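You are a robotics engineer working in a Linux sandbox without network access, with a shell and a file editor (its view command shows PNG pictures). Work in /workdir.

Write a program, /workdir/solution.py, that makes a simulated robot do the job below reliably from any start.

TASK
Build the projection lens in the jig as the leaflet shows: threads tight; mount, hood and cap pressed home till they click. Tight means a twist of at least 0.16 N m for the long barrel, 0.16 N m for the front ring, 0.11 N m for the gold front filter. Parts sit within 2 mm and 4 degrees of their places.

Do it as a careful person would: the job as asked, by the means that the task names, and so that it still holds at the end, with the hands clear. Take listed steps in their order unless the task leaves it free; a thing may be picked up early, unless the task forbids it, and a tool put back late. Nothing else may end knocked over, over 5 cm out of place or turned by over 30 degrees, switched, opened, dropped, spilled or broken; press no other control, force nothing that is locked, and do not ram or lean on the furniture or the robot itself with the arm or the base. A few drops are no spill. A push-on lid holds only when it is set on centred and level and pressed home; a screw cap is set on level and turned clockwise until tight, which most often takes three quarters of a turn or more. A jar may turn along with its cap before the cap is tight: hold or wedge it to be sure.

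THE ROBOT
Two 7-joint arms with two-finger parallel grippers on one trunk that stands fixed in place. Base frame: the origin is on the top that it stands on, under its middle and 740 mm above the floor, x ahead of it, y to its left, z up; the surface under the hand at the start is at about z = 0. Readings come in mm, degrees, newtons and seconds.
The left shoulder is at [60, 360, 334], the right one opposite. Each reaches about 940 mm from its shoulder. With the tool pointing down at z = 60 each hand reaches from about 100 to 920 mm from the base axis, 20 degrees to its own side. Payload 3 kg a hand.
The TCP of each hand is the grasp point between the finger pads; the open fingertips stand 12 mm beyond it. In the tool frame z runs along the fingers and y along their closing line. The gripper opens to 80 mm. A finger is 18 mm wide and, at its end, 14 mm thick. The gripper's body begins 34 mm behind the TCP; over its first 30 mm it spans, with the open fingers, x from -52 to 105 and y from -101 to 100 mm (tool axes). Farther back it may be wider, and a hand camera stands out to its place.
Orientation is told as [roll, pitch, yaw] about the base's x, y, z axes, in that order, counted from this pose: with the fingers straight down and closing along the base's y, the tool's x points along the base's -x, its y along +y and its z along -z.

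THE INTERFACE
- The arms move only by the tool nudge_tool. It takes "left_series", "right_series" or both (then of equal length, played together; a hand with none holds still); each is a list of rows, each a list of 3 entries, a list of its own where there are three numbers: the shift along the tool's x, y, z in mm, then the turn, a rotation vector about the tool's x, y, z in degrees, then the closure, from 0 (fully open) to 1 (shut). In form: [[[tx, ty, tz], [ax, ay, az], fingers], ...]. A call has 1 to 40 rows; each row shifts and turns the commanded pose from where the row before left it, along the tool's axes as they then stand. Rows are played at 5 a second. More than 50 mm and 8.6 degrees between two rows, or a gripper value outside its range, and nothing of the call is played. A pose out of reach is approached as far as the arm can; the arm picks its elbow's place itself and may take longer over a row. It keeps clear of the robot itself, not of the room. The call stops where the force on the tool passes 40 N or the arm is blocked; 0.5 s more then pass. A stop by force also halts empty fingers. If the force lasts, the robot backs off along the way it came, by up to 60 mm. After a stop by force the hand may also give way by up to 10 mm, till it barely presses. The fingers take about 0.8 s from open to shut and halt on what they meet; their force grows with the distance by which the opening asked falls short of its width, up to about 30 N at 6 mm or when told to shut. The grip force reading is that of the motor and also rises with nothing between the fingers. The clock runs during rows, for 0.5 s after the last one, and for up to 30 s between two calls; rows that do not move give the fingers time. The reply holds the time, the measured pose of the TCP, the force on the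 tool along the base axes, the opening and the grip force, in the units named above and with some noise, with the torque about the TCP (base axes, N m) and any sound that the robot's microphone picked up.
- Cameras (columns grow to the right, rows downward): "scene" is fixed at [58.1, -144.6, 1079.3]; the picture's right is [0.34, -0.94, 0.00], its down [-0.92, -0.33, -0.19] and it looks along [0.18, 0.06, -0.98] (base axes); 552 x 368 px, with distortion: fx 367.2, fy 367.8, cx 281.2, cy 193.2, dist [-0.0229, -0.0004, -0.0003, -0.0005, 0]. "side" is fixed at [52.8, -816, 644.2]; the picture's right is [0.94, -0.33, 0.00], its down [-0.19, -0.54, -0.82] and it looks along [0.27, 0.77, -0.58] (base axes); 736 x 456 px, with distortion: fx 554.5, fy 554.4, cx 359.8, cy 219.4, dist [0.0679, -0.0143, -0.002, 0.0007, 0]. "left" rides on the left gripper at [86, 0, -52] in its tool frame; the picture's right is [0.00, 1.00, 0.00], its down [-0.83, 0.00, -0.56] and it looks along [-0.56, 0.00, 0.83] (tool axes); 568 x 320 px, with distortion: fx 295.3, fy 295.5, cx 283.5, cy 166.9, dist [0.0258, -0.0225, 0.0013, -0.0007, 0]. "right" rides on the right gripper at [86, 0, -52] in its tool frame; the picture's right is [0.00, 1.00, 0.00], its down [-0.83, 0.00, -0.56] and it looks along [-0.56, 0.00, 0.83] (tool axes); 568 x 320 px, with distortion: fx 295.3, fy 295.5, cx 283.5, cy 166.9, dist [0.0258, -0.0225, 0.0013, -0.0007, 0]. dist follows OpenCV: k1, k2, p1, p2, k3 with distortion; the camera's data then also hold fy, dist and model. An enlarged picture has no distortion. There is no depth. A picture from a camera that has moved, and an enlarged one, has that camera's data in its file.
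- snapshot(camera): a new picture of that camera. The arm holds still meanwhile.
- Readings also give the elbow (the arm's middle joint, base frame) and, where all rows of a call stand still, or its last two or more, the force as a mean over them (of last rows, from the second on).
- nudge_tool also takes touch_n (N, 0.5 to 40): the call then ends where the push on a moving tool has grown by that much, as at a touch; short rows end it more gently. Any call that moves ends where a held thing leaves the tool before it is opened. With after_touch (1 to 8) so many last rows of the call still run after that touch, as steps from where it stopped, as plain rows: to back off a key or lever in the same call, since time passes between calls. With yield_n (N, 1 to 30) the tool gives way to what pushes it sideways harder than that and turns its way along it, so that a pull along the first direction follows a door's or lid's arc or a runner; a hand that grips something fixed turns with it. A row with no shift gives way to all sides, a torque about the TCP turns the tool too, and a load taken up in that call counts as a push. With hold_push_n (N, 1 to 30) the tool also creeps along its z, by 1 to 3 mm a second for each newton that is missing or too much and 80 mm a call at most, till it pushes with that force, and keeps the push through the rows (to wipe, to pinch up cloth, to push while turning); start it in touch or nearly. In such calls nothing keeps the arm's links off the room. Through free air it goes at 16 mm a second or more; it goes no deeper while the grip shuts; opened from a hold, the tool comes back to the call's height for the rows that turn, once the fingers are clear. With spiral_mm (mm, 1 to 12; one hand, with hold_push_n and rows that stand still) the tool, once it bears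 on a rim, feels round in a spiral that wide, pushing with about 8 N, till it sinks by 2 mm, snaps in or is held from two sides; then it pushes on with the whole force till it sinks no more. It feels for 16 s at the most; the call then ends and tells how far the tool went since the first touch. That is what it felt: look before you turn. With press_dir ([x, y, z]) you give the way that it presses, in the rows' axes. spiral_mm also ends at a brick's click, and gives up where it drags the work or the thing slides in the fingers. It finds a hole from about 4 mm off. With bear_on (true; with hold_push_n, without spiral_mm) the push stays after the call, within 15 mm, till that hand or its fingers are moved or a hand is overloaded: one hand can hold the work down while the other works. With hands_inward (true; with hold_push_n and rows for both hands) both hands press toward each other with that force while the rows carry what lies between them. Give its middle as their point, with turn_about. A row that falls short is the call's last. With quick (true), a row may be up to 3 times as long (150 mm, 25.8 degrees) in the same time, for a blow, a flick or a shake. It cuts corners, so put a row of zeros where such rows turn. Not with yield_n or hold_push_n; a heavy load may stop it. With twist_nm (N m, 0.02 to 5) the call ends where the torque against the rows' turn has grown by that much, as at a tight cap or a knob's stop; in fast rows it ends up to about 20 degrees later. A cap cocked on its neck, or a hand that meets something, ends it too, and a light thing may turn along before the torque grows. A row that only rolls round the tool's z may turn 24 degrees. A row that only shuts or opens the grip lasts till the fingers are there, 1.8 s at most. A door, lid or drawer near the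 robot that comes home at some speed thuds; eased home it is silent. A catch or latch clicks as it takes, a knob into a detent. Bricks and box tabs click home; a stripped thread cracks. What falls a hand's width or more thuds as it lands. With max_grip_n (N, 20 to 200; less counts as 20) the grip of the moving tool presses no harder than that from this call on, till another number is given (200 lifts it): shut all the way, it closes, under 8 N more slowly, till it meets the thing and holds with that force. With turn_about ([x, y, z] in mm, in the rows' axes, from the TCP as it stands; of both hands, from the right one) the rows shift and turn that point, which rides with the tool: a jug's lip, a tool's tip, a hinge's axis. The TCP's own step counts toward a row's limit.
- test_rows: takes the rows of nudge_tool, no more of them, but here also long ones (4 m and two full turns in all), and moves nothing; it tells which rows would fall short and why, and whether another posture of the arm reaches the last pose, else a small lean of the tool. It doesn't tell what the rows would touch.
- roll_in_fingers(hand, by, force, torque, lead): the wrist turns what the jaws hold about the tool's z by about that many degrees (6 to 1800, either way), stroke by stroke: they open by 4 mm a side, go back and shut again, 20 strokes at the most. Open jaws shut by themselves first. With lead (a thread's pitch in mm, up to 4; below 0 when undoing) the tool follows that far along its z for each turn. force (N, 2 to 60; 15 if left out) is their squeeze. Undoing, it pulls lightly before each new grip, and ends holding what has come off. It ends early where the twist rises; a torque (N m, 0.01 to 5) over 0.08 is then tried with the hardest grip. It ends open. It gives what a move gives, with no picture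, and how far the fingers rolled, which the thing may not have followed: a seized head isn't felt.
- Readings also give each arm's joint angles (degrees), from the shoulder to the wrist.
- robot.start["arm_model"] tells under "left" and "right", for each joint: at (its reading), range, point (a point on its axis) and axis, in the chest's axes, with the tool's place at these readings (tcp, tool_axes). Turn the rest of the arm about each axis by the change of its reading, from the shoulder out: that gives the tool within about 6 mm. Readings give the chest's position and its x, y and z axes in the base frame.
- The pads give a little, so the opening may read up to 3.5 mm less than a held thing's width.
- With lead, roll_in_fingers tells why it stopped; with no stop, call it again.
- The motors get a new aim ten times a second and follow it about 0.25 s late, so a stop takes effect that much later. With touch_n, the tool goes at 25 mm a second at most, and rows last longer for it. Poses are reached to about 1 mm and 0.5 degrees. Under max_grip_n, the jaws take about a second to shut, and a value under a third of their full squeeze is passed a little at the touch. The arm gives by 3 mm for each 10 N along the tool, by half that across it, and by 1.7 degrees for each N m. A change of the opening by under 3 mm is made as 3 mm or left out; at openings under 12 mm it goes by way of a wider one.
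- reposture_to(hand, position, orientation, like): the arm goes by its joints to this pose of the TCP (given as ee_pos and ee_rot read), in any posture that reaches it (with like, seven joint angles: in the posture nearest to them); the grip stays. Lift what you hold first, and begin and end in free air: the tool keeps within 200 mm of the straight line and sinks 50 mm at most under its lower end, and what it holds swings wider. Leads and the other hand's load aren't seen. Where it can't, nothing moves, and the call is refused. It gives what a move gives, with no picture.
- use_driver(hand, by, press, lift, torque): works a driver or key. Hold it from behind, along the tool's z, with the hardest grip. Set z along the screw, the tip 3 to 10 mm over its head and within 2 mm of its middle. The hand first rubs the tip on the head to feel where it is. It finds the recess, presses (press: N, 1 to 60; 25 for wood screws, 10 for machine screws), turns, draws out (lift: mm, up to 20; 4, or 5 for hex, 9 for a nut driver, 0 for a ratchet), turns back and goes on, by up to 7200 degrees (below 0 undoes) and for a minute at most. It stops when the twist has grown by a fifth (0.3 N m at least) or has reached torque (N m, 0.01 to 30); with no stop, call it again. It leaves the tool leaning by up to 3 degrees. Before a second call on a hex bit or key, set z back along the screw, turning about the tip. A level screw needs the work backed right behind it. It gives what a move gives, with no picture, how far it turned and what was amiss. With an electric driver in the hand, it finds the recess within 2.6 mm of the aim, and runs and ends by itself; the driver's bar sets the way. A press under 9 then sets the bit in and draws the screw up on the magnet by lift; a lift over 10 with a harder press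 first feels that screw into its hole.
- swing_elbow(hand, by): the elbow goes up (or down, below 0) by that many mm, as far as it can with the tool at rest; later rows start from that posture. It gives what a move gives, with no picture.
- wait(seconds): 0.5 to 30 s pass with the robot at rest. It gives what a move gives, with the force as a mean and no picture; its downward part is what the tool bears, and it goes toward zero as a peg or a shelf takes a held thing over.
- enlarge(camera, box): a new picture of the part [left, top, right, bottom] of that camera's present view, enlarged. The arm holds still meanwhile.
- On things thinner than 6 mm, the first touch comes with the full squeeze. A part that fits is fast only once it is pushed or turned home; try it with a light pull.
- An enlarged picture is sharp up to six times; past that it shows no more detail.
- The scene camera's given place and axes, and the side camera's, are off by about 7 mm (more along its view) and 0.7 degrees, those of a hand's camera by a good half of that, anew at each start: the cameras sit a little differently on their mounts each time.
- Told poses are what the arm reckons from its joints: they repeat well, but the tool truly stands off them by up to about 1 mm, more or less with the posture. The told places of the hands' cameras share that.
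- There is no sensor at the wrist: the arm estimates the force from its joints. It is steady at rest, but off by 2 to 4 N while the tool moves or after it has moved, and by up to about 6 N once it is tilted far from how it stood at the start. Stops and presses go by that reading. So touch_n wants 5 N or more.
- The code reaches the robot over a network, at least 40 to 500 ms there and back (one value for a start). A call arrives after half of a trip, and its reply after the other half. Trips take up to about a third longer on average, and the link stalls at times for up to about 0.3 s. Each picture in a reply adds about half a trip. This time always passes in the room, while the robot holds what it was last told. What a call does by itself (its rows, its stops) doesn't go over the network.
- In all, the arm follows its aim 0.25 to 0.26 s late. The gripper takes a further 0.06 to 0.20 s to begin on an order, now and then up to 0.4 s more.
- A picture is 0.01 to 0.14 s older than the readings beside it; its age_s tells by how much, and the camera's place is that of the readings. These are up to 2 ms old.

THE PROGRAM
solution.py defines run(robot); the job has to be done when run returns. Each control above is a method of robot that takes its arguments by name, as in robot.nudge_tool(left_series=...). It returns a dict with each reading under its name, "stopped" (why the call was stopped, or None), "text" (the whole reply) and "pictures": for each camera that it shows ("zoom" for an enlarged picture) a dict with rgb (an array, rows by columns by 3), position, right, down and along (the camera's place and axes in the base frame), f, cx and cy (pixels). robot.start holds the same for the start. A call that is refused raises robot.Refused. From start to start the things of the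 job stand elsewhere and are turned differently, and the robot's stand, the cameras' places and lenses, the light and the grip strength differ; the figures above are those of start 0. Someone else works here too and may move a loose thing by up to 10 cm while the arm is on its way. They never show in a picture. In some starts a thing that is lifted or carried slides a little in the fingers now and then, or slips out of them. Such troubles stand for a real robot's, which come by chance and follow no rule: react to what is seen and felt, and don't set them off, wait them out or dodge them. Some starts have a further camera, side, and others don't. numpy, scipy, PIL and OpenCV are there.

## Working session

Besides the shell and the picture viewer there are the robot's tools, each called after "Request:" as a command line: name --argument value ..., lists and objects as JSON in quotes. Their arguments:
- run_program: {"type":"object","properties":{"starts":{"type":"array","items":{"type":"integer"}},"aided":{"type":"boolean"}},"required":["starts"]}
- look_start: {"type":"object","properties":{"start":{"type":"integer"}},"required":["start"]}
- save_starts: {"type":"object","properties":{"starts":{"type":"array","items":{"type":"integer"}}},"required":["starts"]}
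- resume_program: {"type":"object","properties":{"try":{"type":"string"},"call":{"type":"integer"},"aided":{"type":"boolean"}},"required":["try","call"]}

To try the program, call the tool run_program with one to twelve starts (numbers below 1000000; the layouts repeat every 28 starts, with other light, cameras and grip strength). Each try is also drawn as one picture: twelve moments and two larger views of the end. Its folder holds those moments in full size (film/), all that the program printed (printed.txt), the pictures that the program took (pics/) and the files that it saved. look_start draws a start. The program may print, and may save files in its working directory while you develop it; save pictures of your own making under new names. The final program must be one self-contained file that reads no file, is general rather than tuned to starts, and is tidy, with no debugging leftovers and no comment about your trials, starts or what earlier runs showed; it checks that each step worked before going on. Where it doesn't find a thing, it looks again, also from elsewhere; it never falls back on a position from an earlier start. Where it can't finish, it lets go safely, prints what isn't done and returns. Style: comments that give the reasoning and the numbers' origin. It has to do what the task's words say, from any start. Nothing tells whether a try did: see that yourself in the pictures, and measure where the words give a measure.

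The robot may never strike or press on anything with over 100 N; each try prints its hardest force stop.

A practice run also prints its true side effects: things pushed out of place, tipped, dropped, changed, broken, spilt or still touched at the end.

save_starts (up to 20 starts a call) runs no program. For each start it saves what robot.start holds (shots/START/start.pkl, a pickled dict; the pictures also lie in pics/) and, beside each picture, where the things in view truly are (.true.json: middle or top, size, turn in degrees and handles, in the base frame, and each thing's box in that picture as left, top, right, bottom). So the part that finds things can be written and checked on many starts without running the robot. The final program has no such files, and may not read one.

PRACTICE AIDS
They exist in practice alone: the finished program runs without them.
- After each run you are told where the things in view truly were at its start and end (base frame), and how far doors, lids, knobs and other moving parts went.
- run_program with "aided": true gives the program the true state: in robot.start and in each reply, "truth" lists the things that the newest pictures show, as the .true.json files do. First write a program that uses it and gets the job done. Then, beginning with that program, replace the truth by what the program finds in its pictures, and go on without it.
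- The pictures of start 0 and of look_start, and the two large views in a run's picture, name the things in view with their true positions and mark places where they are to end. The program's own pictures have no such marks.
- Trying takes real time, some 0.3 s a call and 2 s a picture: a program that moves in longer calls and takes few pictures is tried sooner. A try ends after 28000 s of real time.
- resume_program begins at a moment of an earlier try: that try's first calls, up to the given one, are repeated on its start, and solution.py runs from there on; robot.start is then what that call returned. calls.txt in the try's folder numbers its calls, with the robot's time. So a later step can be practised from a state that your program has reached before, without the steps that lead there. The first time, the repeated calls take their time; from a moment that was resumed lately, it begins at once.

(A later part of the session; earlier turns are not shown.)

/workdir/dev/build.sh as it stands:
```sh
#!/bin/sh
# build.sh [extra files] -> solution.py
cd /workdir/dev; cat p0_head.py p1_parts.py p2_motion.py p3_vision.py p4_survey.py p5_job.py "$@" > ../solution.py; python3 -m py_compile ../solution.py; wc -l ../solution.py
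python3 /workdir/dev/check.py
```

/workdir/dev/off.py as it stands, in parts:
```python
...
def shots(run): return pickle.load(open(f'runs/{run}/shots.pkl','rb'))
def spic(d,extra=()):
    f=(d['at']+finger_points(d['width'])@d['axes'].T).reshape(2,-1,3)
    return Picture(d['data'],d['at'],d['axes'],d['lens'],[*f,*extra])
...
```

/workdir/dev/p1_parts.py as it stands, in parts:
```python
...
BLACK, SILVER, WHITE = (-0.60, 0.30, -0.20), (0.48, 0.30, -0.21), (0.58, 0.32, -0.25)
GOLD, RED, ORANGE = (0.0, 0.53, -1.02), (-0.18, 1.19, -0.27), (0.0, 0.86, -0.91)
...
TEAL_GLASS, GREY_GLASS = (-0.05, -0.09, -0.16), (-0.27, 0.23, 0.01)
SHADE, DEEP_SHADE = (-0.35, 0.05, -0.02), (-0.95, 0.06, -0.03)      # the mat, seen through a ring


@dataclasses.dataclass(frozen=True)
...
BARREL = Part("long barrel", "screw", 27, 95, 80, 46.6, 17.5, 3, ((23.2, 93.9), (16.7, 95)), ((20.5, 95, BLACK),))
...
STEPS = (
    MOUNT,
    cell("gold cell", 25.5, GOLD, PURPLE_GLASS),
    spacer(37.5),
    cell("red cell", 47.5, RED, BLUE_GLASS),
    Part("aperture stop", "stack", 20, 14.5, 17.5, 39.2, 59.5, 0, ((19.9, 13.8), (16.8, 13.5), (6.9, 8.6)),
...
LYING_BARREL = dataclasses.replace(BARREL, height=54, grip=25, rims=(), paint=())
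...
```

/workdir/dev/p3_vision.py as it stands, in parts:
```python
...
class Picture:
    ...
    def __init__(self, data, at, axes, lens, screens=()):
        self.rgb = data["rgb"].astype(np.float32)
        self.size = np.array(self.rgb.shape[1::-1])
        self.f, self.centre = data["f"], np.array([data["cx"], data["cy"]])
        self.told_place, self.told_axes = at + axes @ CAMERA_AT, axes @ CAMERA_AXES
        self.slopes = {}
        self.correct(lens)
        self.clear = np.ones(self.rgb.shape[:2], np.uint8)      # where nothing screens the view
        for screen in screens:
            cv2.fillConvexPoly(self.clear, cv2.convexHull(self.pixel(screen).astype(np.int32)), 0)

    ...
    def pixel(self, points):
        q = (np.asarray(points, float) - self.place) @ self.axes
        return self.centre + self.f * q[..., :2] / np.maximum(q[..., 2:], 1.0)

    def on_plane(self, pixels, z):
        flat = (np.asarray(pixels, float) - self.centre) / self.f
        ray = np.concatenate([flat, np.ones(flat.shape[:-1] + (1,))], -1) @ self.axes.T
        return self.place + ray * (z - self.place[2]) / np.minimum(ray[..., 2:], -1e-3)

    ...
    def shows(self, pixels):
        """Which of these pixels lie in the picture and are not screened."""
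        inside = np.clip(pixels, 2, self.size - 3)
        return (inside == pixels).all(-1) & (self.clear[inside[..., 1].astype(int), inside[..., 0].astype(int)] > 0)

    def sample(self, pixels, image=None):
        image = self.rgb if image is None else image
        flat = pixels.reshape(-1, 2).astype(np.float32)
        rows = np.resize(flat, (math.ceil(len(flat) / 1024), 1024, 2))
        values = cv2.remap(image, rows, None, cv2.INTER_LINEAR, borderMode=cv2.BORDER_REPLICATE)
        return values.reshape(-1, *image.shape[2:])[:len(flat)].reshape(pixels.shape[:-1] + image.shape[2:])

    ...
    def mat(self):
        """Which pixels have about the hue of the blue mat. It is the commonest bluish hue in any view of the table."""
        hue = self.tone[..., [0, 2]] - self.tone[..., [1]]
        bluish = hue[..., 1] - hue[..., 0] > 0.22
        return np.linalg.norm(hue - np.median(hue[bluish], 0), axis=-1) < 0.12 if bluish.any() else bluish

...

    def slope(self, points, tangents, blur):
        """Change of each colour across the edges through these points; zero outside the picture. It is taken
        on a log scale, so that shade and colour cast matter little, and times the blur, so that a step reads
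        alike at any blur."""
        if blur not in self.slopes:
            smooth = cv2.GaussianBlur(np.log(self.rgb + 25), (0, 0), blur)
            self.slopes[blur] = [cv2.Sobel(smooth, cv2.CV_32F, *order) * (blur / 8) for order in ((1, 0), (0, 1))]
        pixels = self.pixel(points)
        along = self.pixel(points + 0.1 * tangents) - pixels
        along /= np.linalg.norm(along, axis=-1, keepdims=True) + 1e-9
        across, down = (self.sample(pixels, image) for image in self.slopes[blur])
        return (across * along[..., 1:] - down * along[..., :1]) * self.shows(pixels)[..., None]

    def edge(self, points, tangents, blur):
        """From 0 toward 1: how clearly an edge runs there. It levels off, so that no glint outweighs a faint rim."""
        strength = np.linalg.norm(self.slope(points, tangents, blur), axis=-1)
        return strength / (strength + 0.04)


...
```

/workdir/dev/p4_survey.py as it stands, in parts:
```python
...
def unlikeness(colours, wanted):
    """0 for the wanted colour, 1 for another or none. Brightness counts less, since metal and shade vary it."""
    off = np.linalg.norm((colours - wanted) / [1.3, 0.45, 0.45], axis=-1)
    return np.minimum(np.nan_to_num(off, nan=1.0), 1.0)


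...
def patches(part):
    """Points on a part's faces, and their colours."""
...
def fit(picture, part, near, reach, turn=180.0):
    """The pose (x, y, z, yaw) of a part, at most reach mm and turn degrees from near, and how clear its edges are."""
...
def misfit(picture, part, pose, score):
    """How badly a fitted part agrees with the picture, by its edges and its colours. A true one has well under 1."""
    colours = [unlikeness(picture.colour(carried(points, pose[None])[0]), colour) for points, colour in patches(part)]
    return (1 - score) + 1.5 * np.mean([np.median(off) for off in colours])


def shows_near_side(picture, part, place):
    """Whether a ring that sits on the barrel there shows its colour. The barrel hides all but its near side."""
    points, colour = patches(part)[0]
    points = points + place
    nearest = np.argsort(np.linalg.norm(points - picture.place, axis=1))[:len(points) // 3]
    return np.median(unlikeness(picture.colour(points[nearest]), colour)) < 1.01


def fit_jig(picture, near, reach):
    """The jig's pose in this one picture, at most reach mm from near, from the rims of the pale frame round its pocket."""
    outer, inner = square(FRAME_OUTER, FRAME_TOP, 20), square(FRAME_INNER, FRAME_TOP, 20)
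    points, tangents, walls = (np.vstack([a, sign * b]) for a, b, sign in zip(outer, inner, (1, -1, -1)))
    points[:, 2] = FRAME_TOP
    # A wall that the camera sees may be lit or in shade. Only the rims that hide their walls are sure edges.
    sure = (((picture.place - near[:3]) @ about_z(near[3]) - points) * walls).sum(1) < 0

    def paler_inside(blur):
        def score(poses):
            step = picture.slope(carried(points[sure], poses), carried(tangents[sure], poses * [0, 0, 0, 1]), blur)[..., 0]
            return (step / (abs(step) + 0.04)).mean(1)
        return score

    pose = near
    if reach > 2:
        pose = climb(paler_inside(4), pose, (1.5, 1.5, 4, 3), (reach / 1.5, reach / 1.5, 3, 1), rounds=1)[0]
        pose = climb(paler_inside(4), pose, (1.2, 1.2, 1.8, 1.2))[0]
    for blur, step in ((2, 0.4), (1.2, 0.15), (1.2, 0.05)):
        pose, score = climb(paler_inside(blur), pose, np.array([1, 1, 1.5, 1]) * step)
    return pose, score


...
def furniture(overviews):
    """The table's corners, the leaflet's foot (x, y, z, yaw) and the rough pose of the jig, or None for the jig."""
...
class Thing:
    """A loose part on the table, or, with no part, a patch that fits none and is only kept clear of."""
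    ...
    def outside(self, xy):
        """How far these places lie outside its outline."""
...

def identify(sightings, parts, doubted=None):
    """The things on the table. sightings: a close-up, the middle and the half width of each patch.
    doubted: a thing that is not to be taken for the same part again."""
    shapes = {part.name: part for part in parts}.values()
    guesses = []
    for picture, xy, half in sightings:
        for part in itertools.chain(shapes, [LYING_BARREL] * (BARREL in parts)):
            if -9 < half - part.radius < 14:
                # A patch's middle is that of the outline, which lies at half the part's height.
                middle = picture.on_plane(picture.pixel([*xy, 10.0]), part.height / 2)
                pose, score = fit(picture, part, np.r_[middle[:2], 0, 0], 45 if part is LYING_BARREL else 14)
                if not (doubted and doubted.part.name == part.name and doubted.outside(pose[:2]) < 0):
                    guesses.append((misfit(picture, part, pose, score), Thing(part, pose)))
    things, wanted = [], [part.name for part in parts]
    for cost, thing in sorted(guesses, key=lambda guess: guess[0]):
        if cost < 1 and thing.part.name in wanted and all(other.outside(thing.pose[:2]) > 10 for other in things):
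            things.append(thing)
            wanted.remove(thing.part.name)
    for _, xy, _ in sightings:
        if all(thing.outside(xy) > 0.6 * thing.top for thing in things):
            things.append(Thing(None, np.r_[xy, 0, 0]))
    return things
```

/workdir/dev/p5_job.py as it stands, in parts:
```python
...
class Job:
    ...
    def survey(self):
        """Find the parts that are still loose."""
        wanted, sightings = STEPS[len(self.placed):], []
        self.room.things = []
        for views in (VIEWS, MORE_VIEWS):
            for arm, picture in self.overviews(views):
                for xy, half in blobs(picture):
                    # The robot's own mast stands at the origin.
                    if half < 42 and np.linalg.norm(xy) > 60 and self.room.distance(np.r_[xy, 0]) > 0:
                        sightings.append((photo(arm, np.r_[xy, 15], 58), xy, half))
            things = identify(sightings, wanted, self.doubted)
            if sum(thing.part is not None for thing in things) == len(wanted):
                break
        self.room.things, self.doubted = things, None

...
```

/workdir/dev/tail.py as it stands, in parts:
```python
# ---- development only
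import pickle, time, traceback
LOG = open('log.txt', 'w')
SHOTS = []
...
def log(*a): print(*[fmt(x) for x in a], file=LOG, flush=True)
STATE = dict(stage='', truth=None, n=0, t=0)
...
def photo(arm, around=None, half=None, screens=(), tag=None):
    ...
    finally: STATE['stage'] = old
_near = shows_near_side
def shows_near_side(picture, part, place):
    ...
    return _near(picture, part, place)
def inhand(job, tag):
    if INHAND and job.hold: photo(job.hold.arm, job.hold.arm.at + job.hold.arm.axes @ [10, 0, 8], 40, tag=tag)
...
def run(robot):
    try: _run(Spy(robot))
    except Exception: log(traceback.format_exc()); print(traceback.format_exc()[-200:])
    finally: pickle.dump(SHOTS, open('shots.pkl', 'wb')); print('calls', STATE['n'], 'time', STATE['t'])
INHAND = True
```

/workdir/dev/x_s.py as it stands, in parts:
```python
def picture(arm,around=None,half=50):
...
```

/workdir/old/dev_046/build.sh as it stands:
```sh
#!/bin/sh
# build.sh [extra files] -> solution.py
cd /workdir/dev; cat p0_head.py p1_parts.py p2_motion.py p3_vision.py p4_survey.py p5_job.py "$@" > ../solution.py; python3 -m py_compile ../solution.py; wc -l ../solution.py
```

```bash
cd /workdir/dev; python3 - <<'E'
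import re
s=open('p4_survey.py').read()
a=s.index('def identify(')
s=s[:a]+'''def guesses_at(picture, xy, half, parts):
    """What the patch with this middle and half width may be, by its close-up: each thing with its misfit."""
    shapes = {part.name: part for part in parts}.values()
    for part in itertools.chain(shapes, [LYING_BARREL] * (BARREL in parts)):
        if -9 < half - part.radius < 14:
            # A patch's middle is that of the outline, which lies at half the part's height.
            middle = picture.on_plane(picture.pixel([*xy, 10.0]), part.height / 2)
            pose, score = fit(picture, part, np.r_[middle[:2], 0, 0], 45 if part is LYING_BARREL else 14)
            yield misfit(picture, part, pose, score), Thing(part, pose)


def identify(guesses, places, parts, doubted):
    """The things on the table: the best guesses that leave each part and each place used once. The places are
    those of all patches. doubted: a thing that is not to be taken for the same part again, or None."""
    things, wanted = [], [part.name for part in parts]
    for cost, thing in sorted(guesses, key=lambda guess: guess[0]):
        if doubted and doubted.part.name == thing.part.name and doubted.outside(thing.pose[:2]) < 0:
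            continue
        if cost < 1 and thing.part.name in wanted and all(other.outside(thing.pose[:2]) > 10 for other in things):
            things.append(thing)
            wanted.remove(thing.part.name)
    for xy in places:
        if all(thing.outside(xy) > 0.6 * thing.top for thing in things):
            things.append(Thing(None, np.r_[xy, 0, 0]))
    return things
'''
a=s.index('def shows_near_side('); b=s.index('def fit_jig(')
s=s[:a]+'''def shows_near_side(picture, part, place):
    """Whether a ring sits on the barrel there. The barrel hides its far side. Most of its near side has to be
    more like its own colour than like the barrel, another ring or the mat."""
    points, colour = patches(part)[0]
    points = points + place
    seen = picture.colour(points[np.argsort(np.linalg.norm(points - picture.place, axis=1))[:len(points) // 2]])
    off = [np.linalg.norm((seen - other) / COLOUR_SPREAD, axis=-1) for other in (colour, BLACK, SILVER, ORANGE, SHADE)]
    return np.mean(off[0] <= np.min(off, 0)) > 0.5


'''+s[b:]
s=s.replace('''    """0 for the wanted colour, 1 for another or none. Brightness counts less, since metal and shade vary it."""
    off = np.linalg.norm((colours - wanted) / [1.3, 0.45, 0.45], axis=-1)''','''    """0 for the wanted colour, 1 for another or none."""
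    off = np.linalg.norm((colours - wanted) / COLOUR_SPREAD, axis=-1)''')
open('p4_survey.py','w').write(s)
s=open('p1_parts.py').read()
s=s.replace('''# the mat, seen through a ring
''','''# the mat, seen through a ring
COLOUR_SPREAD = (1.3, 0.45, 0.45)       # so far off is another colour; metal and shade vary the brightness most
''')
open('p1_parts.py','w').write(s)
s=open('p5_job.py').read()
s=s.replace('''        wanted, sightings = STEPS[len(self.placed):], []
''','''        wanted, guesses, places = STEPS[len(self.placed):], [], []
''').replace('''                        sightings.append((photo(arm, np.r_[xy, 15], 58), xy, half))
            things = identify(sightings, wanted, self.doubted)''','''                        guesses += guesses_at(photo(arm, np.r_[xy, 15], 58), xy, half, wanted)
                        places.append(xy)
            things = identify(guesses, places, wanted, self.doubted)''')
open('p5_job.py','w').write(s)
s=open('tail.py').read()
a=s.index('_near = shows'); b=s.index('def inhand')
s=s[:a]+s[b:]
s=s.replace("finally: pickle.dump(SHOTS, open('shots.pkl', 'wb')); print('calls', STATE['n'], 'time', STATE['t'])","finally: pickle.dump(SHOTS, open('shots.pkl', 'wb')); print('calls', STATE['n'], 'time', STATE['t'], 'MB', resource.getrusage(resource.RUSAGE_SELF).ru_maxrss // 1024)").replace("import pickle, time, traceback","import pickle, time, traceback, resource")
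open('tail.py','w').write(s)
E
./build.sh tail.py; cat > t29.py <<'E'
import sys,resource; sys.path.insert(0,'/workdir/dev')
from off import *
print('base MB',resource.getrusage(resource.RUSAGE_SELF).ru_maxrss//1024)
S=[s for s in shots('052_start121') if s['tag']=='survey']
print('loaded MB',resource.getrusage(resource.RUSAGE_SELF).ru_maxrss//1024)
ov=[spic(s) for s in S if s['around'] is None][:8]
t=time.time(); print(furniture(ov), time.time()-t)
print('furn MB',resource.getrusage(resource.RUSAGE_SELF).ru_maxrss//1024)
g=[];t=time.time()
for s in S[:12]:
    if s['around'] is not None: g+=guesses_at(spic(s),s['around'][:2],25,STEPS)
print(len(g),time.time()-t,'MB',resource.getrusage(resource.RUSAGE_SELF).ru_maxrss//1024)
E
python3 t29.py
```

```text
1405 ../solution.py
undefined set() set() unused []
base MB 103
loaded MB 157
(array([[ -28., -636.],
       [ 722.,  592.]]), array([510. ,  -6. ,   0. ,   1.5]), array([340., -22.,   0.,   0.])) 0.977053165435791
furn MB 274
96 1.425194263458252 MB 274
```

```bash
cd /workdir/dev; python3 - <<'E'
s=open('p3_vision.py').read()
s=s.replace("        self.slopes = {}\n","")
a=s.index('    def slope('); b=s.index('    def edge(')
s=s[:a]+'''    @functools.lru_cache(maxsize=4)
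    def gradients(self, blur):
        """Change of each colour along the rows and down the columns. It is taken on a log scale, so that shade
        and colour cast matter little, and times the blur, so that a step reads alike at any blur."""
        smooth = cv2.GaussianBlur(np.log(self.rgb + 25), (0, 0), blur)
        return [cv2.Sobel(smooth, cv2.CV_32F, *order) * (blur / 8) for order in ((1, 0), (0, 1))]

    def slope(self, points, tangents, blur):
        """Change of each colour across the edges through these points; zero outside the picture."""
        pixels = self.pixel(points)
        along = self.pixel(points + 0.1 * tangents) - pixels
        along /= np.linalg.norm(along, axis=-1, keepdims=True) + 1e-9
        across, down = (self.sample(pixels, image) for image in self.gradients(blur))
        return (across * along[..., 1:] - down * along[..., :1]) * self.shows(pixels)[..., None]

'''+s[b:]
open('p3_vision.py','w').write(s)
E
./build.sh tail.py; python3 t29.py; (while true; do echo $(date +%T) $(free -m | awk '/Mem/{print $3}') >> /tmp/mem.log; sleep 20; done) >/dev/null 2>&1 &
```

```text
1406 ../solution.py
undefined set() set() unused []
base MB 103
loaded MB 157
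(array([[ -28., -636.],
       [ 722.,  592.]]), array([510. ,  -6. ,   0. ,   1.5]), array([340., -22.,   0.,   0.])) 0.9716718196868896
furn MB 276
96 1.4118213653564453 MB 276
```

Request:
run_program --starts '[148,151,152,155,159,160,161,162,163,164,165,140]' --aided true

```text
start 148: the program ran to its end; ended at 1257 s after 1728 calls; force stops 1, the hardest at 40 N; side effects: none; picture: runs/053_start148/film.png
truly, at the start (base frame, mm): gold lens cell middle [479.0, 273.0, 8.0], turned -109.0 degrees; spacer ring middle [358.0, 236.0, 7.0], turned 90.0 degrees; red lens cell middle [312.0, 173.0, 8.0], turned 112.0 degrees; aperture stop middle [259.0, 277.0, 7.0], turned 126.0 degrees; green lens cell middle [21.0, 188.0, 8.0], turned 18.0 degrees; spacer ring middle [117.0, 40.0, 7.0], turned 0.0 degrees; blue lens cell middle [452.0, 112.0, 8.0], turned 129.0 degrees; aperture ring middle [223.0, -298.0, 8.0], turned -112.0 degrees; orange trim ring middle [450.0, -61.0, 6.0], turned 74.0 degrees; ribbed focus ring middle [295.0, -158.0, 22.0], turned 179.0 degrees; square lens mount middle [364.0, 404.0, 10.0], turned 138.0 degrees; long barrel middle [397.0, -360.0, 25.0], turned 103.0 degrees; front ring middle [79.0, -131.0, 10.0], turned 105.0 degrees; gold front filter middle [465.0, -246.0, 7.0], turned -106.0 degrees; lens hood middle [215.0, 50.0, 14.0], turned 83.0 degrees; white lens cap middle [536.0, -369.0, 8.0], turned -62.0 degrees
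truly, at the end (base frame, mm): gold lens cell middle [340.0, 30.0, 34.0], turned 176.0 degrees; spacer ring middle [340.0, 30.0, 45.0], turned 15.0 degrees; red lens cell middle [340.0, 30.0, 56.0], turned 61.0 degrees; aperture stop middle [340.0, 30.0, 66.0], turned 68.0 degrees; green lens cell middle [340.0, 30.0, 77.0], turned -100.0 degrees; spacer ring middle [340.0, 30.0, 88.0], turned 3.0 degrees; blue lens cell middle [340.0, 30.0, 99.0], turned 0.0 degrees; aperture ring middle [340.0, 30.0, 35.0], turned 168.0 degrees; orange trim ring middle [339.0, 30.0, 49.0], turned 125.0 degrees; ribbed focus ring middle [339.0, 30.0, 76.0], turned 165.0 degrees; square lens mount middle [340.0, 30.0, 20.0], turned 0.0 degrees; long barrel middle [340.0, 30.0, 65.0], turned -79.0 degrees; front ring middle [340.0, 30.0, 109.0], turned 93.0 degrees; gold front filter middle [340.0, 30.0, 123.0], turned -117.0 degrees; lens hood middle [340.0, 30.0, 134.0], turned -93.0 degrees; white lens cap middle [340.0, 30.0, 149.0], turned -40.0 degrees
the lens hood is not where it was seen; looking again
The lens is built.
calls 1728 time 1256.9 MB 334

start 151: the program ran to its end; ended at 823 s after 663 calls; force stops 0; side effects: none; picture: runs/053_start151/film.png
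truly, at the start (base frame, mm): gold lens cell middle [470.0, 61.0, 8.0], turned 167.0 degrees; spacer ring middle [354.0, 143.0, 7.0], turned 98.0 degrees; red lens cell middle [268.0, 183.0, 8.0], turned -22.0 degrees; aperture stop middle [274.0, 113.0, 7.0], turned -69.0 degrees; green lens cell middle [78.0, 180.0, 8.0], turned -150.0 degrees; spacer ring middle [177.0, 3.0, 7.0], turned -84.0 degrees; blue lens cell middle [305.0, 379.0, 8.0], turned -49.0 degrees; aperture ring middle [350.0, -164.0, 8.0], turned 54.0 degrees; orange trim ring middle [452.0, -43.0, 6.0], turned 23.0 degrees; ribbed focus ring middle [153.0, -209.0, 22.0], turned -27.0 degrees; square lens mount middle [357.0, 292.0, 10.0], turned -78.0 degrees; long barrel middle [456.0, -373.0, 25.0], turned -95.0 degrees; front ring middle [214.0, -93.0, 10.0], turned -39.0 degrees; gold front filter middle [298.0, -286.0, 7.0], turned -143.0 degrees; lens hood middle [445.0, -225.0, 14.0], turned 79.0 degrees; white lens cap middle [367.0, -427.0, 8.0], turned 90.0 degrees
truly, at the end (base frame, mm): gold lens cell middle [340.0, -20.0, 34.0], turned 148.0 degrees; spacer ring middle [340.0, -20.0, 45.0], turned 59.0 degrees; red lens cell middle [340.0, -20.0, 56.0], turned -73.0 degrees; aperture stop middle [340.0, -20.0, 67.0], turned -110.0 degrees; green lens cell middle [340.0, -20.0, 77.0], turned 130.0 degrees; spacer ring middle [340.0, -20.0, 88.0], turned -148.0 degrees; blue lens cell middle [340.0, -20.0, 99.0], turned 9.0 degrees; aperture ring middle [340.0, -20.0, 35.0], turned 27.0 degrees; orange trim ring middle [452.0, -43.0, 6.0], turned 23.0 degrees; ribbed focus ring middle [153.0, -209.0, 22.0], turned -27.0 degrees; square lens mount middle [340.0, -20.0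, 20.0], turned -179.0 degrees; long barrel middle [340.0, -20.0, 65.0], turned 150.0 degrees; front ring middle [214.0, -93.0, 10.0], turned -39.0 degrees; gold front filter middle [298.0, -286.0, 7.0], turned -143.0 degrees; lens hood middle [445.0, -225.0, 14.0], turned 79.0 degrees; white lens cap middle [367.0, -427.0, 8.0], turned 90.0 degrees
the gold cell is not where it was seen; looking again
Stopped: neither hand can get at the orange trim ring.
Not done: orange trim ring, focus ring, front ring, gold front filter, lens hood, white cap.
calls 663 time 822.8 MB 334

start 152: the program ran to its end; ended at 987 s after 571 calls; force stops 0; side effects: none; picture: runs/053_start152/film.png
truly, at the start (base frame, mm): gold lens cell middle [339.0, 283.0, 8.0], turned -87.0 degrees; spacer ring middle [493.0, -56.0, 7.0], turned -14.0 degrees; red lens cell middle [448.0, 175.0, 8.0], turned 56.0 degrees; aperture stop middle [82.0, 73.0, 7.0], turned -180.0 degrees; green lens cell middle [376.0, 158.0, 8.0], turned 163.0 degrees; spacer ring middle [389.0, 36.0, 7.0], turned -78.0 degrees; blue lens cell middle [298.0, -7.0, 8.0], turned 177.0 degrees; aperture ring middle [484.0, -274.0, 8.0], turned -106.0 degrees; orange trim ring middle [254.0, -106.0, 6.0], turned -159.0 degrees; ribbed focus ring middle [575.0, -390.0, 22.0], turned 99.0 degrees; square lens mount middle [473.0, 51.0, 10.0], turned 102.0 degrees; long barrel middle [514.0, -563.0, 25.0], turned -12.0 degrees; front ring middle [313.0, -361.0, 10.0], turned 40.0 degrees; gold front filter middle [211.0, -195.0, 7.0], turned -4.0 degrees; lens hood middle [478.0, -151.0, 14.0], turned -49.0 degrees; white lens cap middle [364.0, -270.0, 8.0], turned 91.0 degrees
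truly, at the end (base frame, mm): gold lens cell middle [390.0, -120.0, 34.0], turned -177.0 degrees; spacer ring middle [390.0, -120.0, 45.0], turned -154.0 degrees; red lens cell middle [390.0, -120.0, 56.0], turned -47.0 degrees; aperture stop middle [390.0, -120.0, 66.0], turned 171.0 degrees; green lens cell middle [389.0, -120.0, 77.0], turned 101.0 degrees; spacer ring middle [389.0, -120.0, 88.0], turned -138.0 degrees; blue lens cell middle [390.0, -120.0, 99.0], turned 123.0 degrees; aperture ring middle [390.0, -120.0, 35.0], turned -75.0 degrees; orange trim ring middle [390.0, -120.0, 49.0], turned 96.0 degrees; ribbed focus ring middle [389.0, -120.0, 76.0], turned 88.0 degrees; square lens mount middle [390.0, -120.0, 20.0], turned 0.0 degrees; long barrel middle [390.0, -120.0, 65.0], turned -178.0 degrees; front ring middle [390.0, -120.0, 109.0], turned 9.0 degrees; gold front filter middle [390.0, -120.0, 123.0], turned -30.0 degrees; lens hood middle [478.0, -151.0, 14.0], turned -49.0 degrees; white lens cap middle [364.0, -270.0, 8.0], turned 91.0 degrees
the square mount is not where it was seen; looking again
Stopped: neither hand can get at the lens hood.
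Not done: lens hood, white cap.
calls 571 time 987.1 MB 334

start 155: the program ran to its end; ended at 1515 s after 1478 calls; force stops 0; side effects: none; picture: runs/053_start155/film.png
truly, at the start (base frame, mm): gold lens cell middle [406.0, 78.0, 8.0], turned 73.0 degrees; spacer ring middle [190.0, 167.0, 7.0], turned 144.0 degrees; red lens cell middle [102.0, 226.0, 8.0], turned -63.0 degrees; aperture stop middle [301.0, 180.0, 7.0], turned 34.0 degrees; green lens cell middle [441.0, 181.0, 8.0], turned -100.0 degrees; spacer ring middle [277.0, 362.0, 7.0], turned 33.0 degrees; blue lens cell middle [263.0, -127.0, 8.0], turned -76.0 degrees; aperture ring middle [363.0, -157.0, 8.0], turned 157.0 degrees; orange trim ring middle [435.0, -23.0, 6.0], turned -25.0 degrees; ribbed focus ring middle [532.0, -277.0, 22.0], turned 5.0 degrees; square lens mount middle [202.0, 19.0, 10.0], turned 89.0 degrees; long barrel middle [454.0, -380.0, 25.0], turned 163.0 degrees; front ring middle [472.0, -188.0, 10.0], turned 102.0 degrees; gold front filter middle [338.0, -289.0, 7.0], turned 119.0 degrees; lens hood middle [217.0, -336.0, 14.0], turned 113.0 degrees; white lens cap middle [341.0, -430.0, 8.0], turned -87.0 degrees
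truly, at the end (base frame, mm): gold lens cell middle [341.0, -20.0, 34.0], turned 40.0 degrees; spacer ring middle [341.0, -20.0, 45.0], turned 92.0 degrees; red lens cell middle [340.0, -20.0, 56.0], turned 155.0 degrees; aperture stop middle [340.0, -20.0, 66.0], turned -32.0 degrees; green lens cell middle [340.0, -20.0, 77.0], turned 162.0 degrees; spacer ring middle [340.0, -20.0, 88.0], turned -33.0 degrees; blue lens cell middle [340.0, -20.0, 99.0], turned -101.0 degrees; aperture ring middle [340.0, -20.0, 35.0], turned 127.0 degrees; orange trim ring middle [341.0, -20.0, 49.0], turned 4.0 degrees; ribbed focus ring middle [341.0, -20.0, 76.0], turned 19.0 degrees; square lens mount middle [340.0, -20.0, 20.0], turned -1.0 degrees; long barrel middle [340.0, -20.0, 65.0], turned 74.0 degrees; front ring middle [340.0, -20.0, 109.0], turned 131.0 degrees; gold front filter middle [340.0, -20.0, 123.0], turned 106.0 degrees; lens hood middle [340.0, -20.0, 134.0], turned 106.0 degrees; white lens cap middle [340.0, -20.0, 149.0], turned -62.0 degrees
The lens is built.
calls 1478 time 1514.8 MB 334

start 159: the program ran to its end; ended at 1041 s after 536 calls; force stops 0; side effects: none; picture: runs/053_start159/film.png
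truly, at the start (base frame, mm): gold lens cell middle [442.0, 169.0, 8.0], turned 162.0 degrees; spacer ring middle [172.0, 175.0, 7.0], turned -14.0 degrees; red lens cell middle [246.0, 302.0, 8.0], turned 30.0 degrees; aperture stop middle [487.0, 101.0, 7.0], turned -32.0 degrees; green lens cell middle [417.0, 278.0, 8.0], turned -131.0 degrees; spacer ring middle [359.0, -171.0, 7.0], turned -56.0 degrees; blue lens cell middle [601.0, 250.0, 8.0], turned 8.0 degrees; aperture ring middle [267.0, -168.0, 8.0], turned 110.0 degrees; orange trim ring middle [550.0, -410.0, 6.0], turned 114.0 degrees; ribbed focus ring middle [458.0, -260.0, 22.0], turned -105.0 degrees; square lens mount middle [263.0, 144.0, 10.0], turned 153.0 degrees; long barrel middle [324.0, -396.0, 25.0], turned 67.0 degrees; front ring middle [436.0, -147.0, 10.0], turned -177.0 degrees; gold front filter middle [273.0, -257.0, 7.0], turned 110.0 degrees; lens hood middle [507.0, -7.0, 14.0], turned 40.0 degrees; white lens cap middle [625.0, -301.0, 8.0], turned -11.0 degrees
truly, at the end (base frame, mm): gold lens cell middle [390.0, -20.0, 34.0], turned 100.0 degrees; red lens cell middle [390.0, -20.0, 56.0], turned -14.0 degrees; aperture stop middle [390.0, -20.0, 66.0], turned 4.0 degrees; green lens cell middle [390.0, -20.0, 77.0], turned 160.0 degrees; spacer ring middle [390.0, -20.0, 45.0], turned 1.0 degrees; blue lens cell middle [390.0, -20.0, 99.0], turned -24.0 degrees; aperture ring middle [390.0, -20.0, 35.0], turned 60.0 degrees; orange trim ring middle [390.0, -20.0, 49.0], turned 109.0 degrees; ribbed focus ring middle [390.0, -20.0, 76.0], turned -103.0 degrees; square lens mount middle [390.0, -20.0, 20.0], turned 91.0 degrees; long barrel middle [390.0, -20.0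, 65.0], turned -94.0 degrees; front ring middle [390.0, -20.0, 109.0], turned 149.0 degrees; gold front filter middle [390.0, -20.0, 123.0], turned 75.0 degrees; lens hood middle [390.0, -20.0, 134.0], turned -67.0 degrees; white lens cap middle [390.0, -20.0, 149.0], turned -51.0 degrees
The lens is built.
calls 536 time 1041.2 MB 334

start 160: the program ran to its end; ended at 1227 s after 581 calls; force stops 0; side effects: none; picture: runs/053_start160/film.png
truly, at the start (base frame, mm): gold lens cell middle [243.0, 250.0, 8.0], turned -171.0 degrees; spacer ring middle [285.0, 127.0, 7.0], turned -90.0 degrees; red lens cell middle [193.0, 160.0, 8.0], turned 46.0 degrees; aperture stop middle [599.0, 251.0, 7.0], turned -143.0 degrees; green lens cell middle [454.0, 105.0, 8.0], turned -125.0 degrees; spacer ring middle [254.0, 55.0, 7.0], turned 81.0 degrees; blue lens cell middle [530.0, 68.0, 8.0], turned -12.0 degrees; aperture ring middle [388.0, 186.0, 8.0], turned 106.0 degrees; orange trim ring middle [271.0, -83.0, 6.0], turned 133.0 degrees; ribbed focus ring middle [475.0, -288.0, 22.0], turned -72.0 degrees; square lens mount middle [174.0, 83.0, 10.0], turned 75.0 degrees; long barrel middle [519.0, -395.0, 25.0], turned 66.0 degrees; front ring middle [335.0, -224.0, 10.0], turned -144.0 degrees; gold front filter middle [187.0, -142.0, 7.0], turned 0.0 degrees; lens hood middle [513.0, -29.0, 14.0], turned -149.0 degrees; white lens cap middle [367.0, -423.0, 8.0], turned 8.0 degrees
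truly, at the end (base frame, mm): gold lens cell middle [390.0, -20.0, 34.0], turned 122.0 degrees; spacer ring middle [390.0, -20.0, 88.0], turned -128.0 degrees; red lens cell middle [390.0, -20.0, 56.0], turned -13.0 degrees; aperture stop middle [390.0, -20.0, 66.0], turned 175.0 degrees; green lens cell middle [390.0, -20.0, 77.0], turned -173.0 degrees; spacer ring middle [390.0, -20.0, 45.0], turned 34.0 degrees; blue lens cell middle [390.0, -20.0, 99.0], turned -144.0 degrees; aperture ring middle [390.0, -20.0, 35.0], turned 41.0 degrees; orange trim ring middle [390.0, -20.0, 49.0], turned 112.0 degrees; ribbed focus ring middle [390.0, -20.0, 76.0], turned -80.0 degrees; square lens mount middle [390.0, -20.0, 20.0], turned 91.0 degrees; long barrel middle [390.0, -20.0, 65.0], turned 175.0 degrees; front ring middle [390.0, -20.0, 109.0], turned -166.0 degrees; gold front filter middle [390.0, -20.0, 123.0], turned -17.0 degrees; lens hood middle [390.0, -20.0, 134.0], turned 177.0 degrees; white lens cap middle [390.0, -20.0, 149.0], turned 41.0 degrees
the front ring is not where it was seen; looking again
The lens is built.
calls 581 time 1226.7 MB 334

start 161: the program ran to its end; ended at 1383 s after 719 calls; force stops 0; side effects: none; picture: runs/053_start161/film.png
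truly, at the start (base frame, mm): gold lens cell middle [499.0, -50.0, 8.0], turned 74.0 degrees; spacer ring middle [103.0, -38.0, 7.0], turned -127.0 degrees; red lens cell middle [510.0, 29.0, 8.0], turned 15.0 degrees; aperture stop middle [190.0, -45.0, 7.0], turned 163.0 degrees; green lens cell middle [362.0, 141.0, 8.0], turned -124.0 degrees; spacer ring middle [201.0, 161.0, 7.0], turned 97.0 degrees; blue lens cell middle [234.0, -164.0, 8.0], turned -145.0 degrees; aperture ring middle [301.0, -380.0, 8.0], turned -91.0 degrees; orange trim ring middle [470.0, -573.0, 6.0], turned -13.0 degrees; ribbed focus ring middle [559.0, -426.0, 22.0], turned -18.0 degrees; square lens mount middle [254.0, 267.0, 10.0], turned 101.0 degrees; long barrel middle [436.0, -259.0, 25.0], turned 50.0 degrees; front ring middle [238.0, -470.0, 10.0], turned -170.0 degrees; gold front filter middle [252.0, -294.0, 7.0], turned 17.0 degrees; lens hood middle [501.0, -149.0, 14.0], turned 98.0 degrees; white lens cap middle [324.0, -470.0, 8.0], turned -155.0 degrees
truly, at the end (base frame, mm): gold lens cell middle [390.0, -120.0, 34.0], turned 96.0 degrees; red lens cell middle [390.0, -120.0, 56.0], turned 39.0 degrees; aperture stop middle [390.0, -120.0, 67.0], turned 84.0 degrees; green lens cell middle [390.0, -120.0, 77.0], turned 178.0 degrees; spacer ring middle [390.0, -120.0, 88.0], turned 23.0 degrees; blue lens cell middle [390.0, -120.0, 99.0], turned 175.0 degrees; aperture ring middle [390.0, -120.0, 35.0], turned -115.0 degrees; orange trim ring middle [389.0, -120.0, 49.0], turned 2.0 degrees; ribbed focus ring middle [390.0, -120.0, 76.0], turned -6.0 degrees; square lens mount middle [390.0, -120.0, 20.0], turned 1.0 degrees; long barrel middle [390.0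, -120.0, 65.0], turned -48.0 degrees; front ring middle [390.0, -120.0, 109.0], turned -177.0 degrees; gold front filter middle [390.0, -120.0, 123.0], turned 94.0 degrees; lens hood middle [390.0, -120.0, 134.0], turned 129.0 degrees; white lens cap middle [390.0, -120.0, 149.0], turned -164.0 degrees
the long barrel is no longer in the hand; looking again
the gold front filter is no longer in the hand; looking again
the white cap is no longer in the hand; looking again
The lens is built.
calls 719 time 1382.4 MB 334

start 162: the program ran to its end; ended at 1180 s after 1484 calls; force stops 0; side effects: none; picture: runs/053_start162/film.png
truly, at the start (base frame, mm): gold lens cell middle [360.0, 181.0, 8.0], turned -77.0 degrees; spacer ring middle [458.0, 105.0, 7.0], turned 69.0 degrees; red lens cell middle [310.0, 416.0, 8.0], turned 165.0 degrees; aperture stop middle [175.0, 100.0, 7.0], turned -46.0 degrees; green lens cell middle [432.0, 247.0, 8.0], turned -33.0 degrees; spacer ring middle [282.0, 25.0, 7.0], turned 1.0 degrees; blue lens cell middle [496.0, -68.0, 8.0], turned -60.0 degrees; aperture ring middle [181.0, -161.0, 8.0], turned -88.0 degrees; orange trim ring middle [174.0, -298.0, 6.0], turned 74.0 degrees; ribbed focus ring middle [519.0, -240.0, 22.0], turned -174.0 degrees; square lens mount middle [233.0, 251.0, 10.0], turned 110.0 degrees; long barrel middle [491.0, -378.0, 25.0], turned 177.0 degrees; front ring middle [314.0, -248.0, 10.0], turned 12.0 degrees; gold front filter middle [430.0, -289.0, 7.0], turned 48.0 degrees; lens hood middle [475.0, -148.0, 14.0], turned -85.0 degrees; white lens cap middle [376.0, -410.0, 8.0], turned 56.0 degrees
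truly, at the end (base frame, mm): gold lens cell middle [390.0, -20.0, 34.0], turned -107.0 degrees; spacer ring middle [390.0, -20.0, 88.0], turned 5.0 degrees; red lens cell middle [390.0, -21.0, 56.0], turned 62.0 degrees; aperture stop middle [390.0, -20.0, 67.0], turned -69.0 degrees; green lens cell middle [390.0, -20.0, 77.0], turned -115.0 degrees; spacer ring middle [390.0, -20.0, 45.0], turned -67.0 degrees; blue lens cell middle [390.0, -20.0, 99.0], turned 151.0 degrees; aperture ring middle [390.0, -20.0, 35.0], turned -114.0 degrees; orange trim ring middle [390.0, -20.0, 49.0], turned 41.0 degrees; ribbed focus ring middle [391.0, -20.0, 76.0], turned -166.0 degrees; square lens mount middle [390.0, -20.0, 20.0], turned 1.0 degrees; long barrel middle [390.0, -20.0, 65.0], turned 35.0 degrees; front ring middle [390.0, -20.0, 109.0], turned -23.0 degrees; gold front filter middle [390.0, -20.0, 123.0], turned 32.0 degrees; lens hood middle [390.0, -20.0, 134.0], turned -128.0 degrees; white lens cap middle [390.0, -20.0, 149.0], turned 92.0 degrees
the gold cell is not where it was seen; looking again
The lens is built.
calls 1484 time 1180.3 MB 334

start 163: the program ran to its end; ended at 1153 s after 941 calls; force stops 0; side effects: none; picture: runs/053_start163/film.png
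truly, at the start (base frame, mm): gold lens cell middle [290.0, -45.0, 8.0], turned 1.0 degrees; spacer ring middle [301.0, 96.0, 7.0], turned 70.0 degrees; red lens cell middle [138.0, 55.0, 8.0], turned 165.0 degrees; aperture stop middle [426.0, 99.0, 7.0], turned -133.0 degrees; green lens cell middle [393.0, -9.0, 8.0], turned 102.0 degrees; spacer ring middle [515.0, -166.0, 7.0], turned -8.0 degrees; blue lens cell middle [502.0, -20.0, 8.0], turned -24.0 degrees; aperture ring middle [190.0, -326.0, 8.0], turned 67.0 degrees; orange trim ring middle [613.0, -527.0, 6.0], turned 74.0 degrees; ribbed focus ring middle [532.0, -437.0, 22.0], turned 43.0 degrees; square lens mount middle [169.0, -29.0, 10.0], turned 5.0 degrees; long barrel middle [468.0, -278.0, 25.0], turned 7.0 degrees; front ring middle [343.0, -291.0, 10.0], turned -106.0 degrees; gold front filter middle [314.0, -410.0, 7.0], turned -58.0 degrees; lens hood middle [267.0, -130.0, 14.0], turned 171.0 degrees; white lens cap middle [320.0, -544.0, 8.0], turned 105.0 degrees
truly, at the end (base frame, mm): gold lens cell middle [390.0, -120.0, 34.0], turned -69.0 degrees; spacer ring middle [390.0, -120.0, 88.0], turned 31.0 degrees; red lens cell middle [390.0, -120.0, 56.0], turned 154.0 degrees; aperture stop middle [390.0, -120.0, 67.0], turned 176.0 degrees; green lens cell middle [390.0, -120.0, 77.0], turned 71.0 degrees; spacer ring middle [390.0, -120.0, 45.0], turned 151.0 degrees; blue lens cell middle [390.0, -120.0, 99.0], turned -137.0 degrees; aperture ring middle [390.0, -120.0, 35.0], turned -150.0 degrees; orange trim ring middle [390.0, -120.0, 49.0], turned 138.0 degrees; ribbed focus ring middle [390.0, -120.0, 76.0], turned 75.0 degrees; square lens mount middle [390.0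, -120.0, 20.0], turned -89.0 degrees; long barrel middle [390.0, -120.0, 65.0], turned -139.0 degrees; front ring middle [390.0, -120.0, 109.0], turned -133.0 degrees; gold front filter middle [390.0, -120.0, 123.0], turned -62.0 degrees; lens hood middle [390.0, -120.0, 134.0], turned -180.0 degrees; white lens cap middle [390.0, -120.0, 149.0], turned 128.0 degrees
the lens hood is no longer in the hand; looking again
The lens is built.
calls 941 time 1153.0 MB 334

start 164: the program ran to its end; ended at 1223 s after 1200 calls; force stops 0; side effects: none; picture: runs/053_start164/film.png
truly, at the start (base frame, mm): gold lens cell middle [370.0, 145.0, 8.0], turned 13.0 degrees; spacer ring middle [237.0, -9.0, 7.0], turned 99.0 degrees; red lens cell middle [189.0, 105.0, 8.0], turned 134.0 degrees; aperture stop middle [408.0, 222.0, 7.0], turned 8.0 degrees; green lens cell middle [207.0, 339.0, 8.0], turned -62.0 degrees; spacer ring middle [403.0, 343.0, 7.0], turned -22.0 degrees; blue lens cell middle [460.0, -96.0, 8.0], turned 74.0 degrees; aperture ring middle [456.0, 70.0, 8.0], turned -47.0 degrees; orange trim ring middle [93.0, -62.0, 6.0], turned 101.0 degrees; ribbed focus ring middle [323.0, -157.0, 22.0], turned -41.0 degrees; square lens mount middle [318.0, 248.0, 10.0], turned 14.0 degrees; long barrel middle [445.0, -230.0, 25.0], turned -104.0 degrees; front ring middle [160.0, -252.0, 10.0], turned 78.0 degrees; gold front filter middle [244.0, -253.0, 7.0], turned 33.0 degrees; lens hood middle [331.0, -287.0, 14.0], turned -168.0 degrees; white lens cap middle [560.0, -326.0, 8.0], turned 126.0 degrees
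truly, at the end (base frame, mm): gold lens cell middle [340.0, 30.0, 34.0], turned -39.0 degrees; spacer ring middle [340.0, 30.0, 45.0], turned -8.0 degrees; red lens cell middle [340.0, 29.0, 56.0], turned 120.0 degrees; aperture stop middle [340.0, 30.0, 66.0], turned -62.0 degrees; green lens cell middle [340.0, 30.0, 77.0], turned -119.0 degrees; spacer ring middle [340.0, 30.0, 88.0], turned -104.0 degrees; blue lens cell middle [340.0, 30.0, 99.0], turned 34.0 degrees; aperture ring middle [340.0, 30.0, 35.0], turned -179.0 degrees; orange trim ring middle [340.0, 30.0, 49.0], turned 13.0 degrees; ribbed focus ring middle [340.0, 30.0, 76.0], turned -71.0 degrees; square lens mount middle [340.0, 30.0, 20.0], turned -179.0 degrees; long barrel middle [340.0, 30.0, 65.0], turned -62.0 degrees; front ring middle [340.0, 30.0, 109.0], turned -7.0 degrees; gold front filter middle [340.0, 30.0, 123.0], turned 38.0 degrees; lens hood middle [340.0, 30.0, 134.0], turned -168.0 degrees; white lens cap middle [340.0, 30.0, 149.0], turned 137.0 degrees
the square mount catches 3.9 mm above its place; looking again
The lens is built.
calls 1200 time 1223.0 MB 334

start 165: the program ran to its end; ended at 2004 s after 1565 calls; force stops 0; side effects: none; picture: runs/053_start165/film.png
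truly, at the start (base frame, mm): gold lens cell middle [511.0, 192.0, 8.0], turned -63.0 degrees; spacer ring middle [349.0, 92.0, 7.0], turned 8.0 degrees; red lens cell middle [468.0, 368.0, 8.0], turned -77.0 degrees; aperture stop middle [277.0, -137.0, 7.0], turned -17.0 degrees; green lens cell middle [309.0, 312.0, 8.0], turned 87.0 degrees; spacer ring middle [515.0, -18.0, 7.0], turned 58.0 degrees; blue lens cell middle [430.0, 153.0, 8.0], turned -141.0 degrees; aperture ring middle [230.0, -400.0, 8.0], turned -53.0 degrees; orange trim ring middle [145.0, -59.0, 6.0], turned 117.0 degrees; ribbed focus ring middle [501.0, -399.0, 22.0], turned 157.0 degrees; square lens mount middle [330.0, 201.0, 10.0], turned 80.0 degrees; long barrel middle [448.0, -156.0, 25.0], turned -6.0 degrees; front ring middle [523.0, -244.0, 10.0], turned -146.0 degrees; gold front filter middle [208.0, -309.0, 7.0], turned -89.0 degrees; lens hood middle [350.0, -429.0, 14.0], turned 12.0 degrees; white lens cap middle [348.0, -262.0, 8.0], turned -75.0 degrees
truly, at the end (base frame, mm): gold lens cell middle [390.0, -20.0, 34.0], turned 180.0 degrees; spacer ring middle [390.0, -20.0, 45.0], turned -28.0 degrees; red lens cell middle [390.0, -20.0, 56.0], turned 105.0 degrees; aperture stop middle [390.0, -20.0, 66.0], turned -59.0 degrees; green lens cell middle [390.0, -20.0, 77.0], turned 25.0 degrees; spacer ring middle [390.0, -20.0, 88.0], turned -35.0 degrees; blue lens cell middle [390.0, -20.0, 99.0], turned 168.0 degrees; aperture ring middle [389.0, -21.0, 35.0], turned 82.0 degrees; orange trim ring middle [390.0, -20.0, 49.0], turned 39.0 degrees; ribbed focus ring middle [389.0, -21.0, 76.0], turned -173.0 degrees; square lens mount middle [390.0, -20.0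, 20.0], turned 0.0 degrees; long barrel middle [390.0, -20.0, 65.0], turned -79.0 degrees; front ring middle [523.0, -244.0, 10.0], turned -146.0 degrees; gold front filter middle [208.0, -309.0, 7.0], turned -89.0 degrees; lens hood middle [350.0, -429.0, 14.0], turned 12.0 degrees; white lens cap middle [348.0, -262.0, 8.0], turned -75.0 degrees
the red cell is not where it was seen; looking again
the jaws closed to 0.0 mm, which is not the orange trim ring; looking again
the orange trim ring is not to be seen; looking again
the jaws closed to 0.0 mm, which is not the orange trim ring; looking again
the orange trim ring is not to be seen; looking again
Stopped: a catch does not click.
Not done: focus ring, front ring, gold front filter, lens hood, white cap.
calls 1565 time 2004.3 MB 420

start 140: the program ran to its end; ended at 1195 s after 1135 calls; force stops 0; side effects: none; picture: runs/053_start140/film.png
truly, at the start (base frame, mm): gold lens cell middle [562.0, 285.0, 8.0], turned -54.0 degrees; spacer ring middle [241.0, 339.0, 7.0], turned -113.0 degrees; red lens cell middle [257.0, 126.0, 8.0], turned 122.0 degrees; aperture stop middle [426.0, 222.0, 7.0], turned 176.0 degrees; green lens cell middle [423.0, 120.0, 8.0], turned 1.0 degrees; spacer ring middle [449.0, 333.0, 7.0], turned -62.0 degrees; blue lens cell middle [501.0, 208.0, 8.0], turned -94.0 degrees; aperture ring middle [294.0, -163.0, 8.0], turned 2.0 degrees; orange trim ring middle [501.0, -157.0, 6.0], turned 3.0 degrees; ribbed focus ring middle [381.0, -413.0, 22.0], turned 17.0 degrees; square lens mount middle [336.0, 267.0, 10.0], turned 5.0 degrees; long barrel middle [129.0, -74.0, 25.0], turned 36.0 degrees; front ring middle [185.0, -275.0, 10.0], turned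 172.0 degrees; gold front filter middle [402.0, -247.0, 7.0], turned -144.0 degrees; lens hood middle [617.0, -376.0, 14.0], turned 122.0 degrees; white lens cap middle [407.0, -155.0, 8.0], turned -84.0 degrees
truly, at the end (base frame, mm): gold lens cell middle [390.0, -20.0, 34.0], turned -121.0 degrees; spacer ring middle [390.0, -19.0, 88.0], turned -172.0 degrees; red lens cell middle [390.0, -20.0, 56.0], turned 66.0 degrees; aperture stop middle [390.0, -19.0, 67.0], turned 93.0 degrees; green lens cell middle [390.0, -19.0, 77.0], turned -64.0 degrees; spacer ring middle [390.0, -20.0, 45.0], turned -148.0 degrees; blue lens cell middle [390.0, -19.0, 99.0], turned -172.0 degrees; aperture ring middle [390.0, -20.0, 35.0], turned -45.0 degrees; orange trim ring middle [390.0, -20.0, 49.0], turned 43.0 degrees; ribbed focus ring middle [390.0, -20.0, 76.0], turned 42.0 degrees; square lens mount middle [390.0, -20.0, 20.0], turned -89.0 degrees; long barrel middle [390.0, -20.0, 65.0], turned 120.0 degrees; front ring middle [390.0, -20.0, 109.0], turned 128.0 degrees; gold front filter middle [390.0, -20.0, 123.0], turned -159.0 degrees; lens hood middle [390.0, -20.0, 134.0], turned 112.0 degrees; white lens cap middle [390.0, -20.0, 149.0], turned -101.0 degrees
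The lens is built.
calls 1135 time 1195.1 MB 334
```

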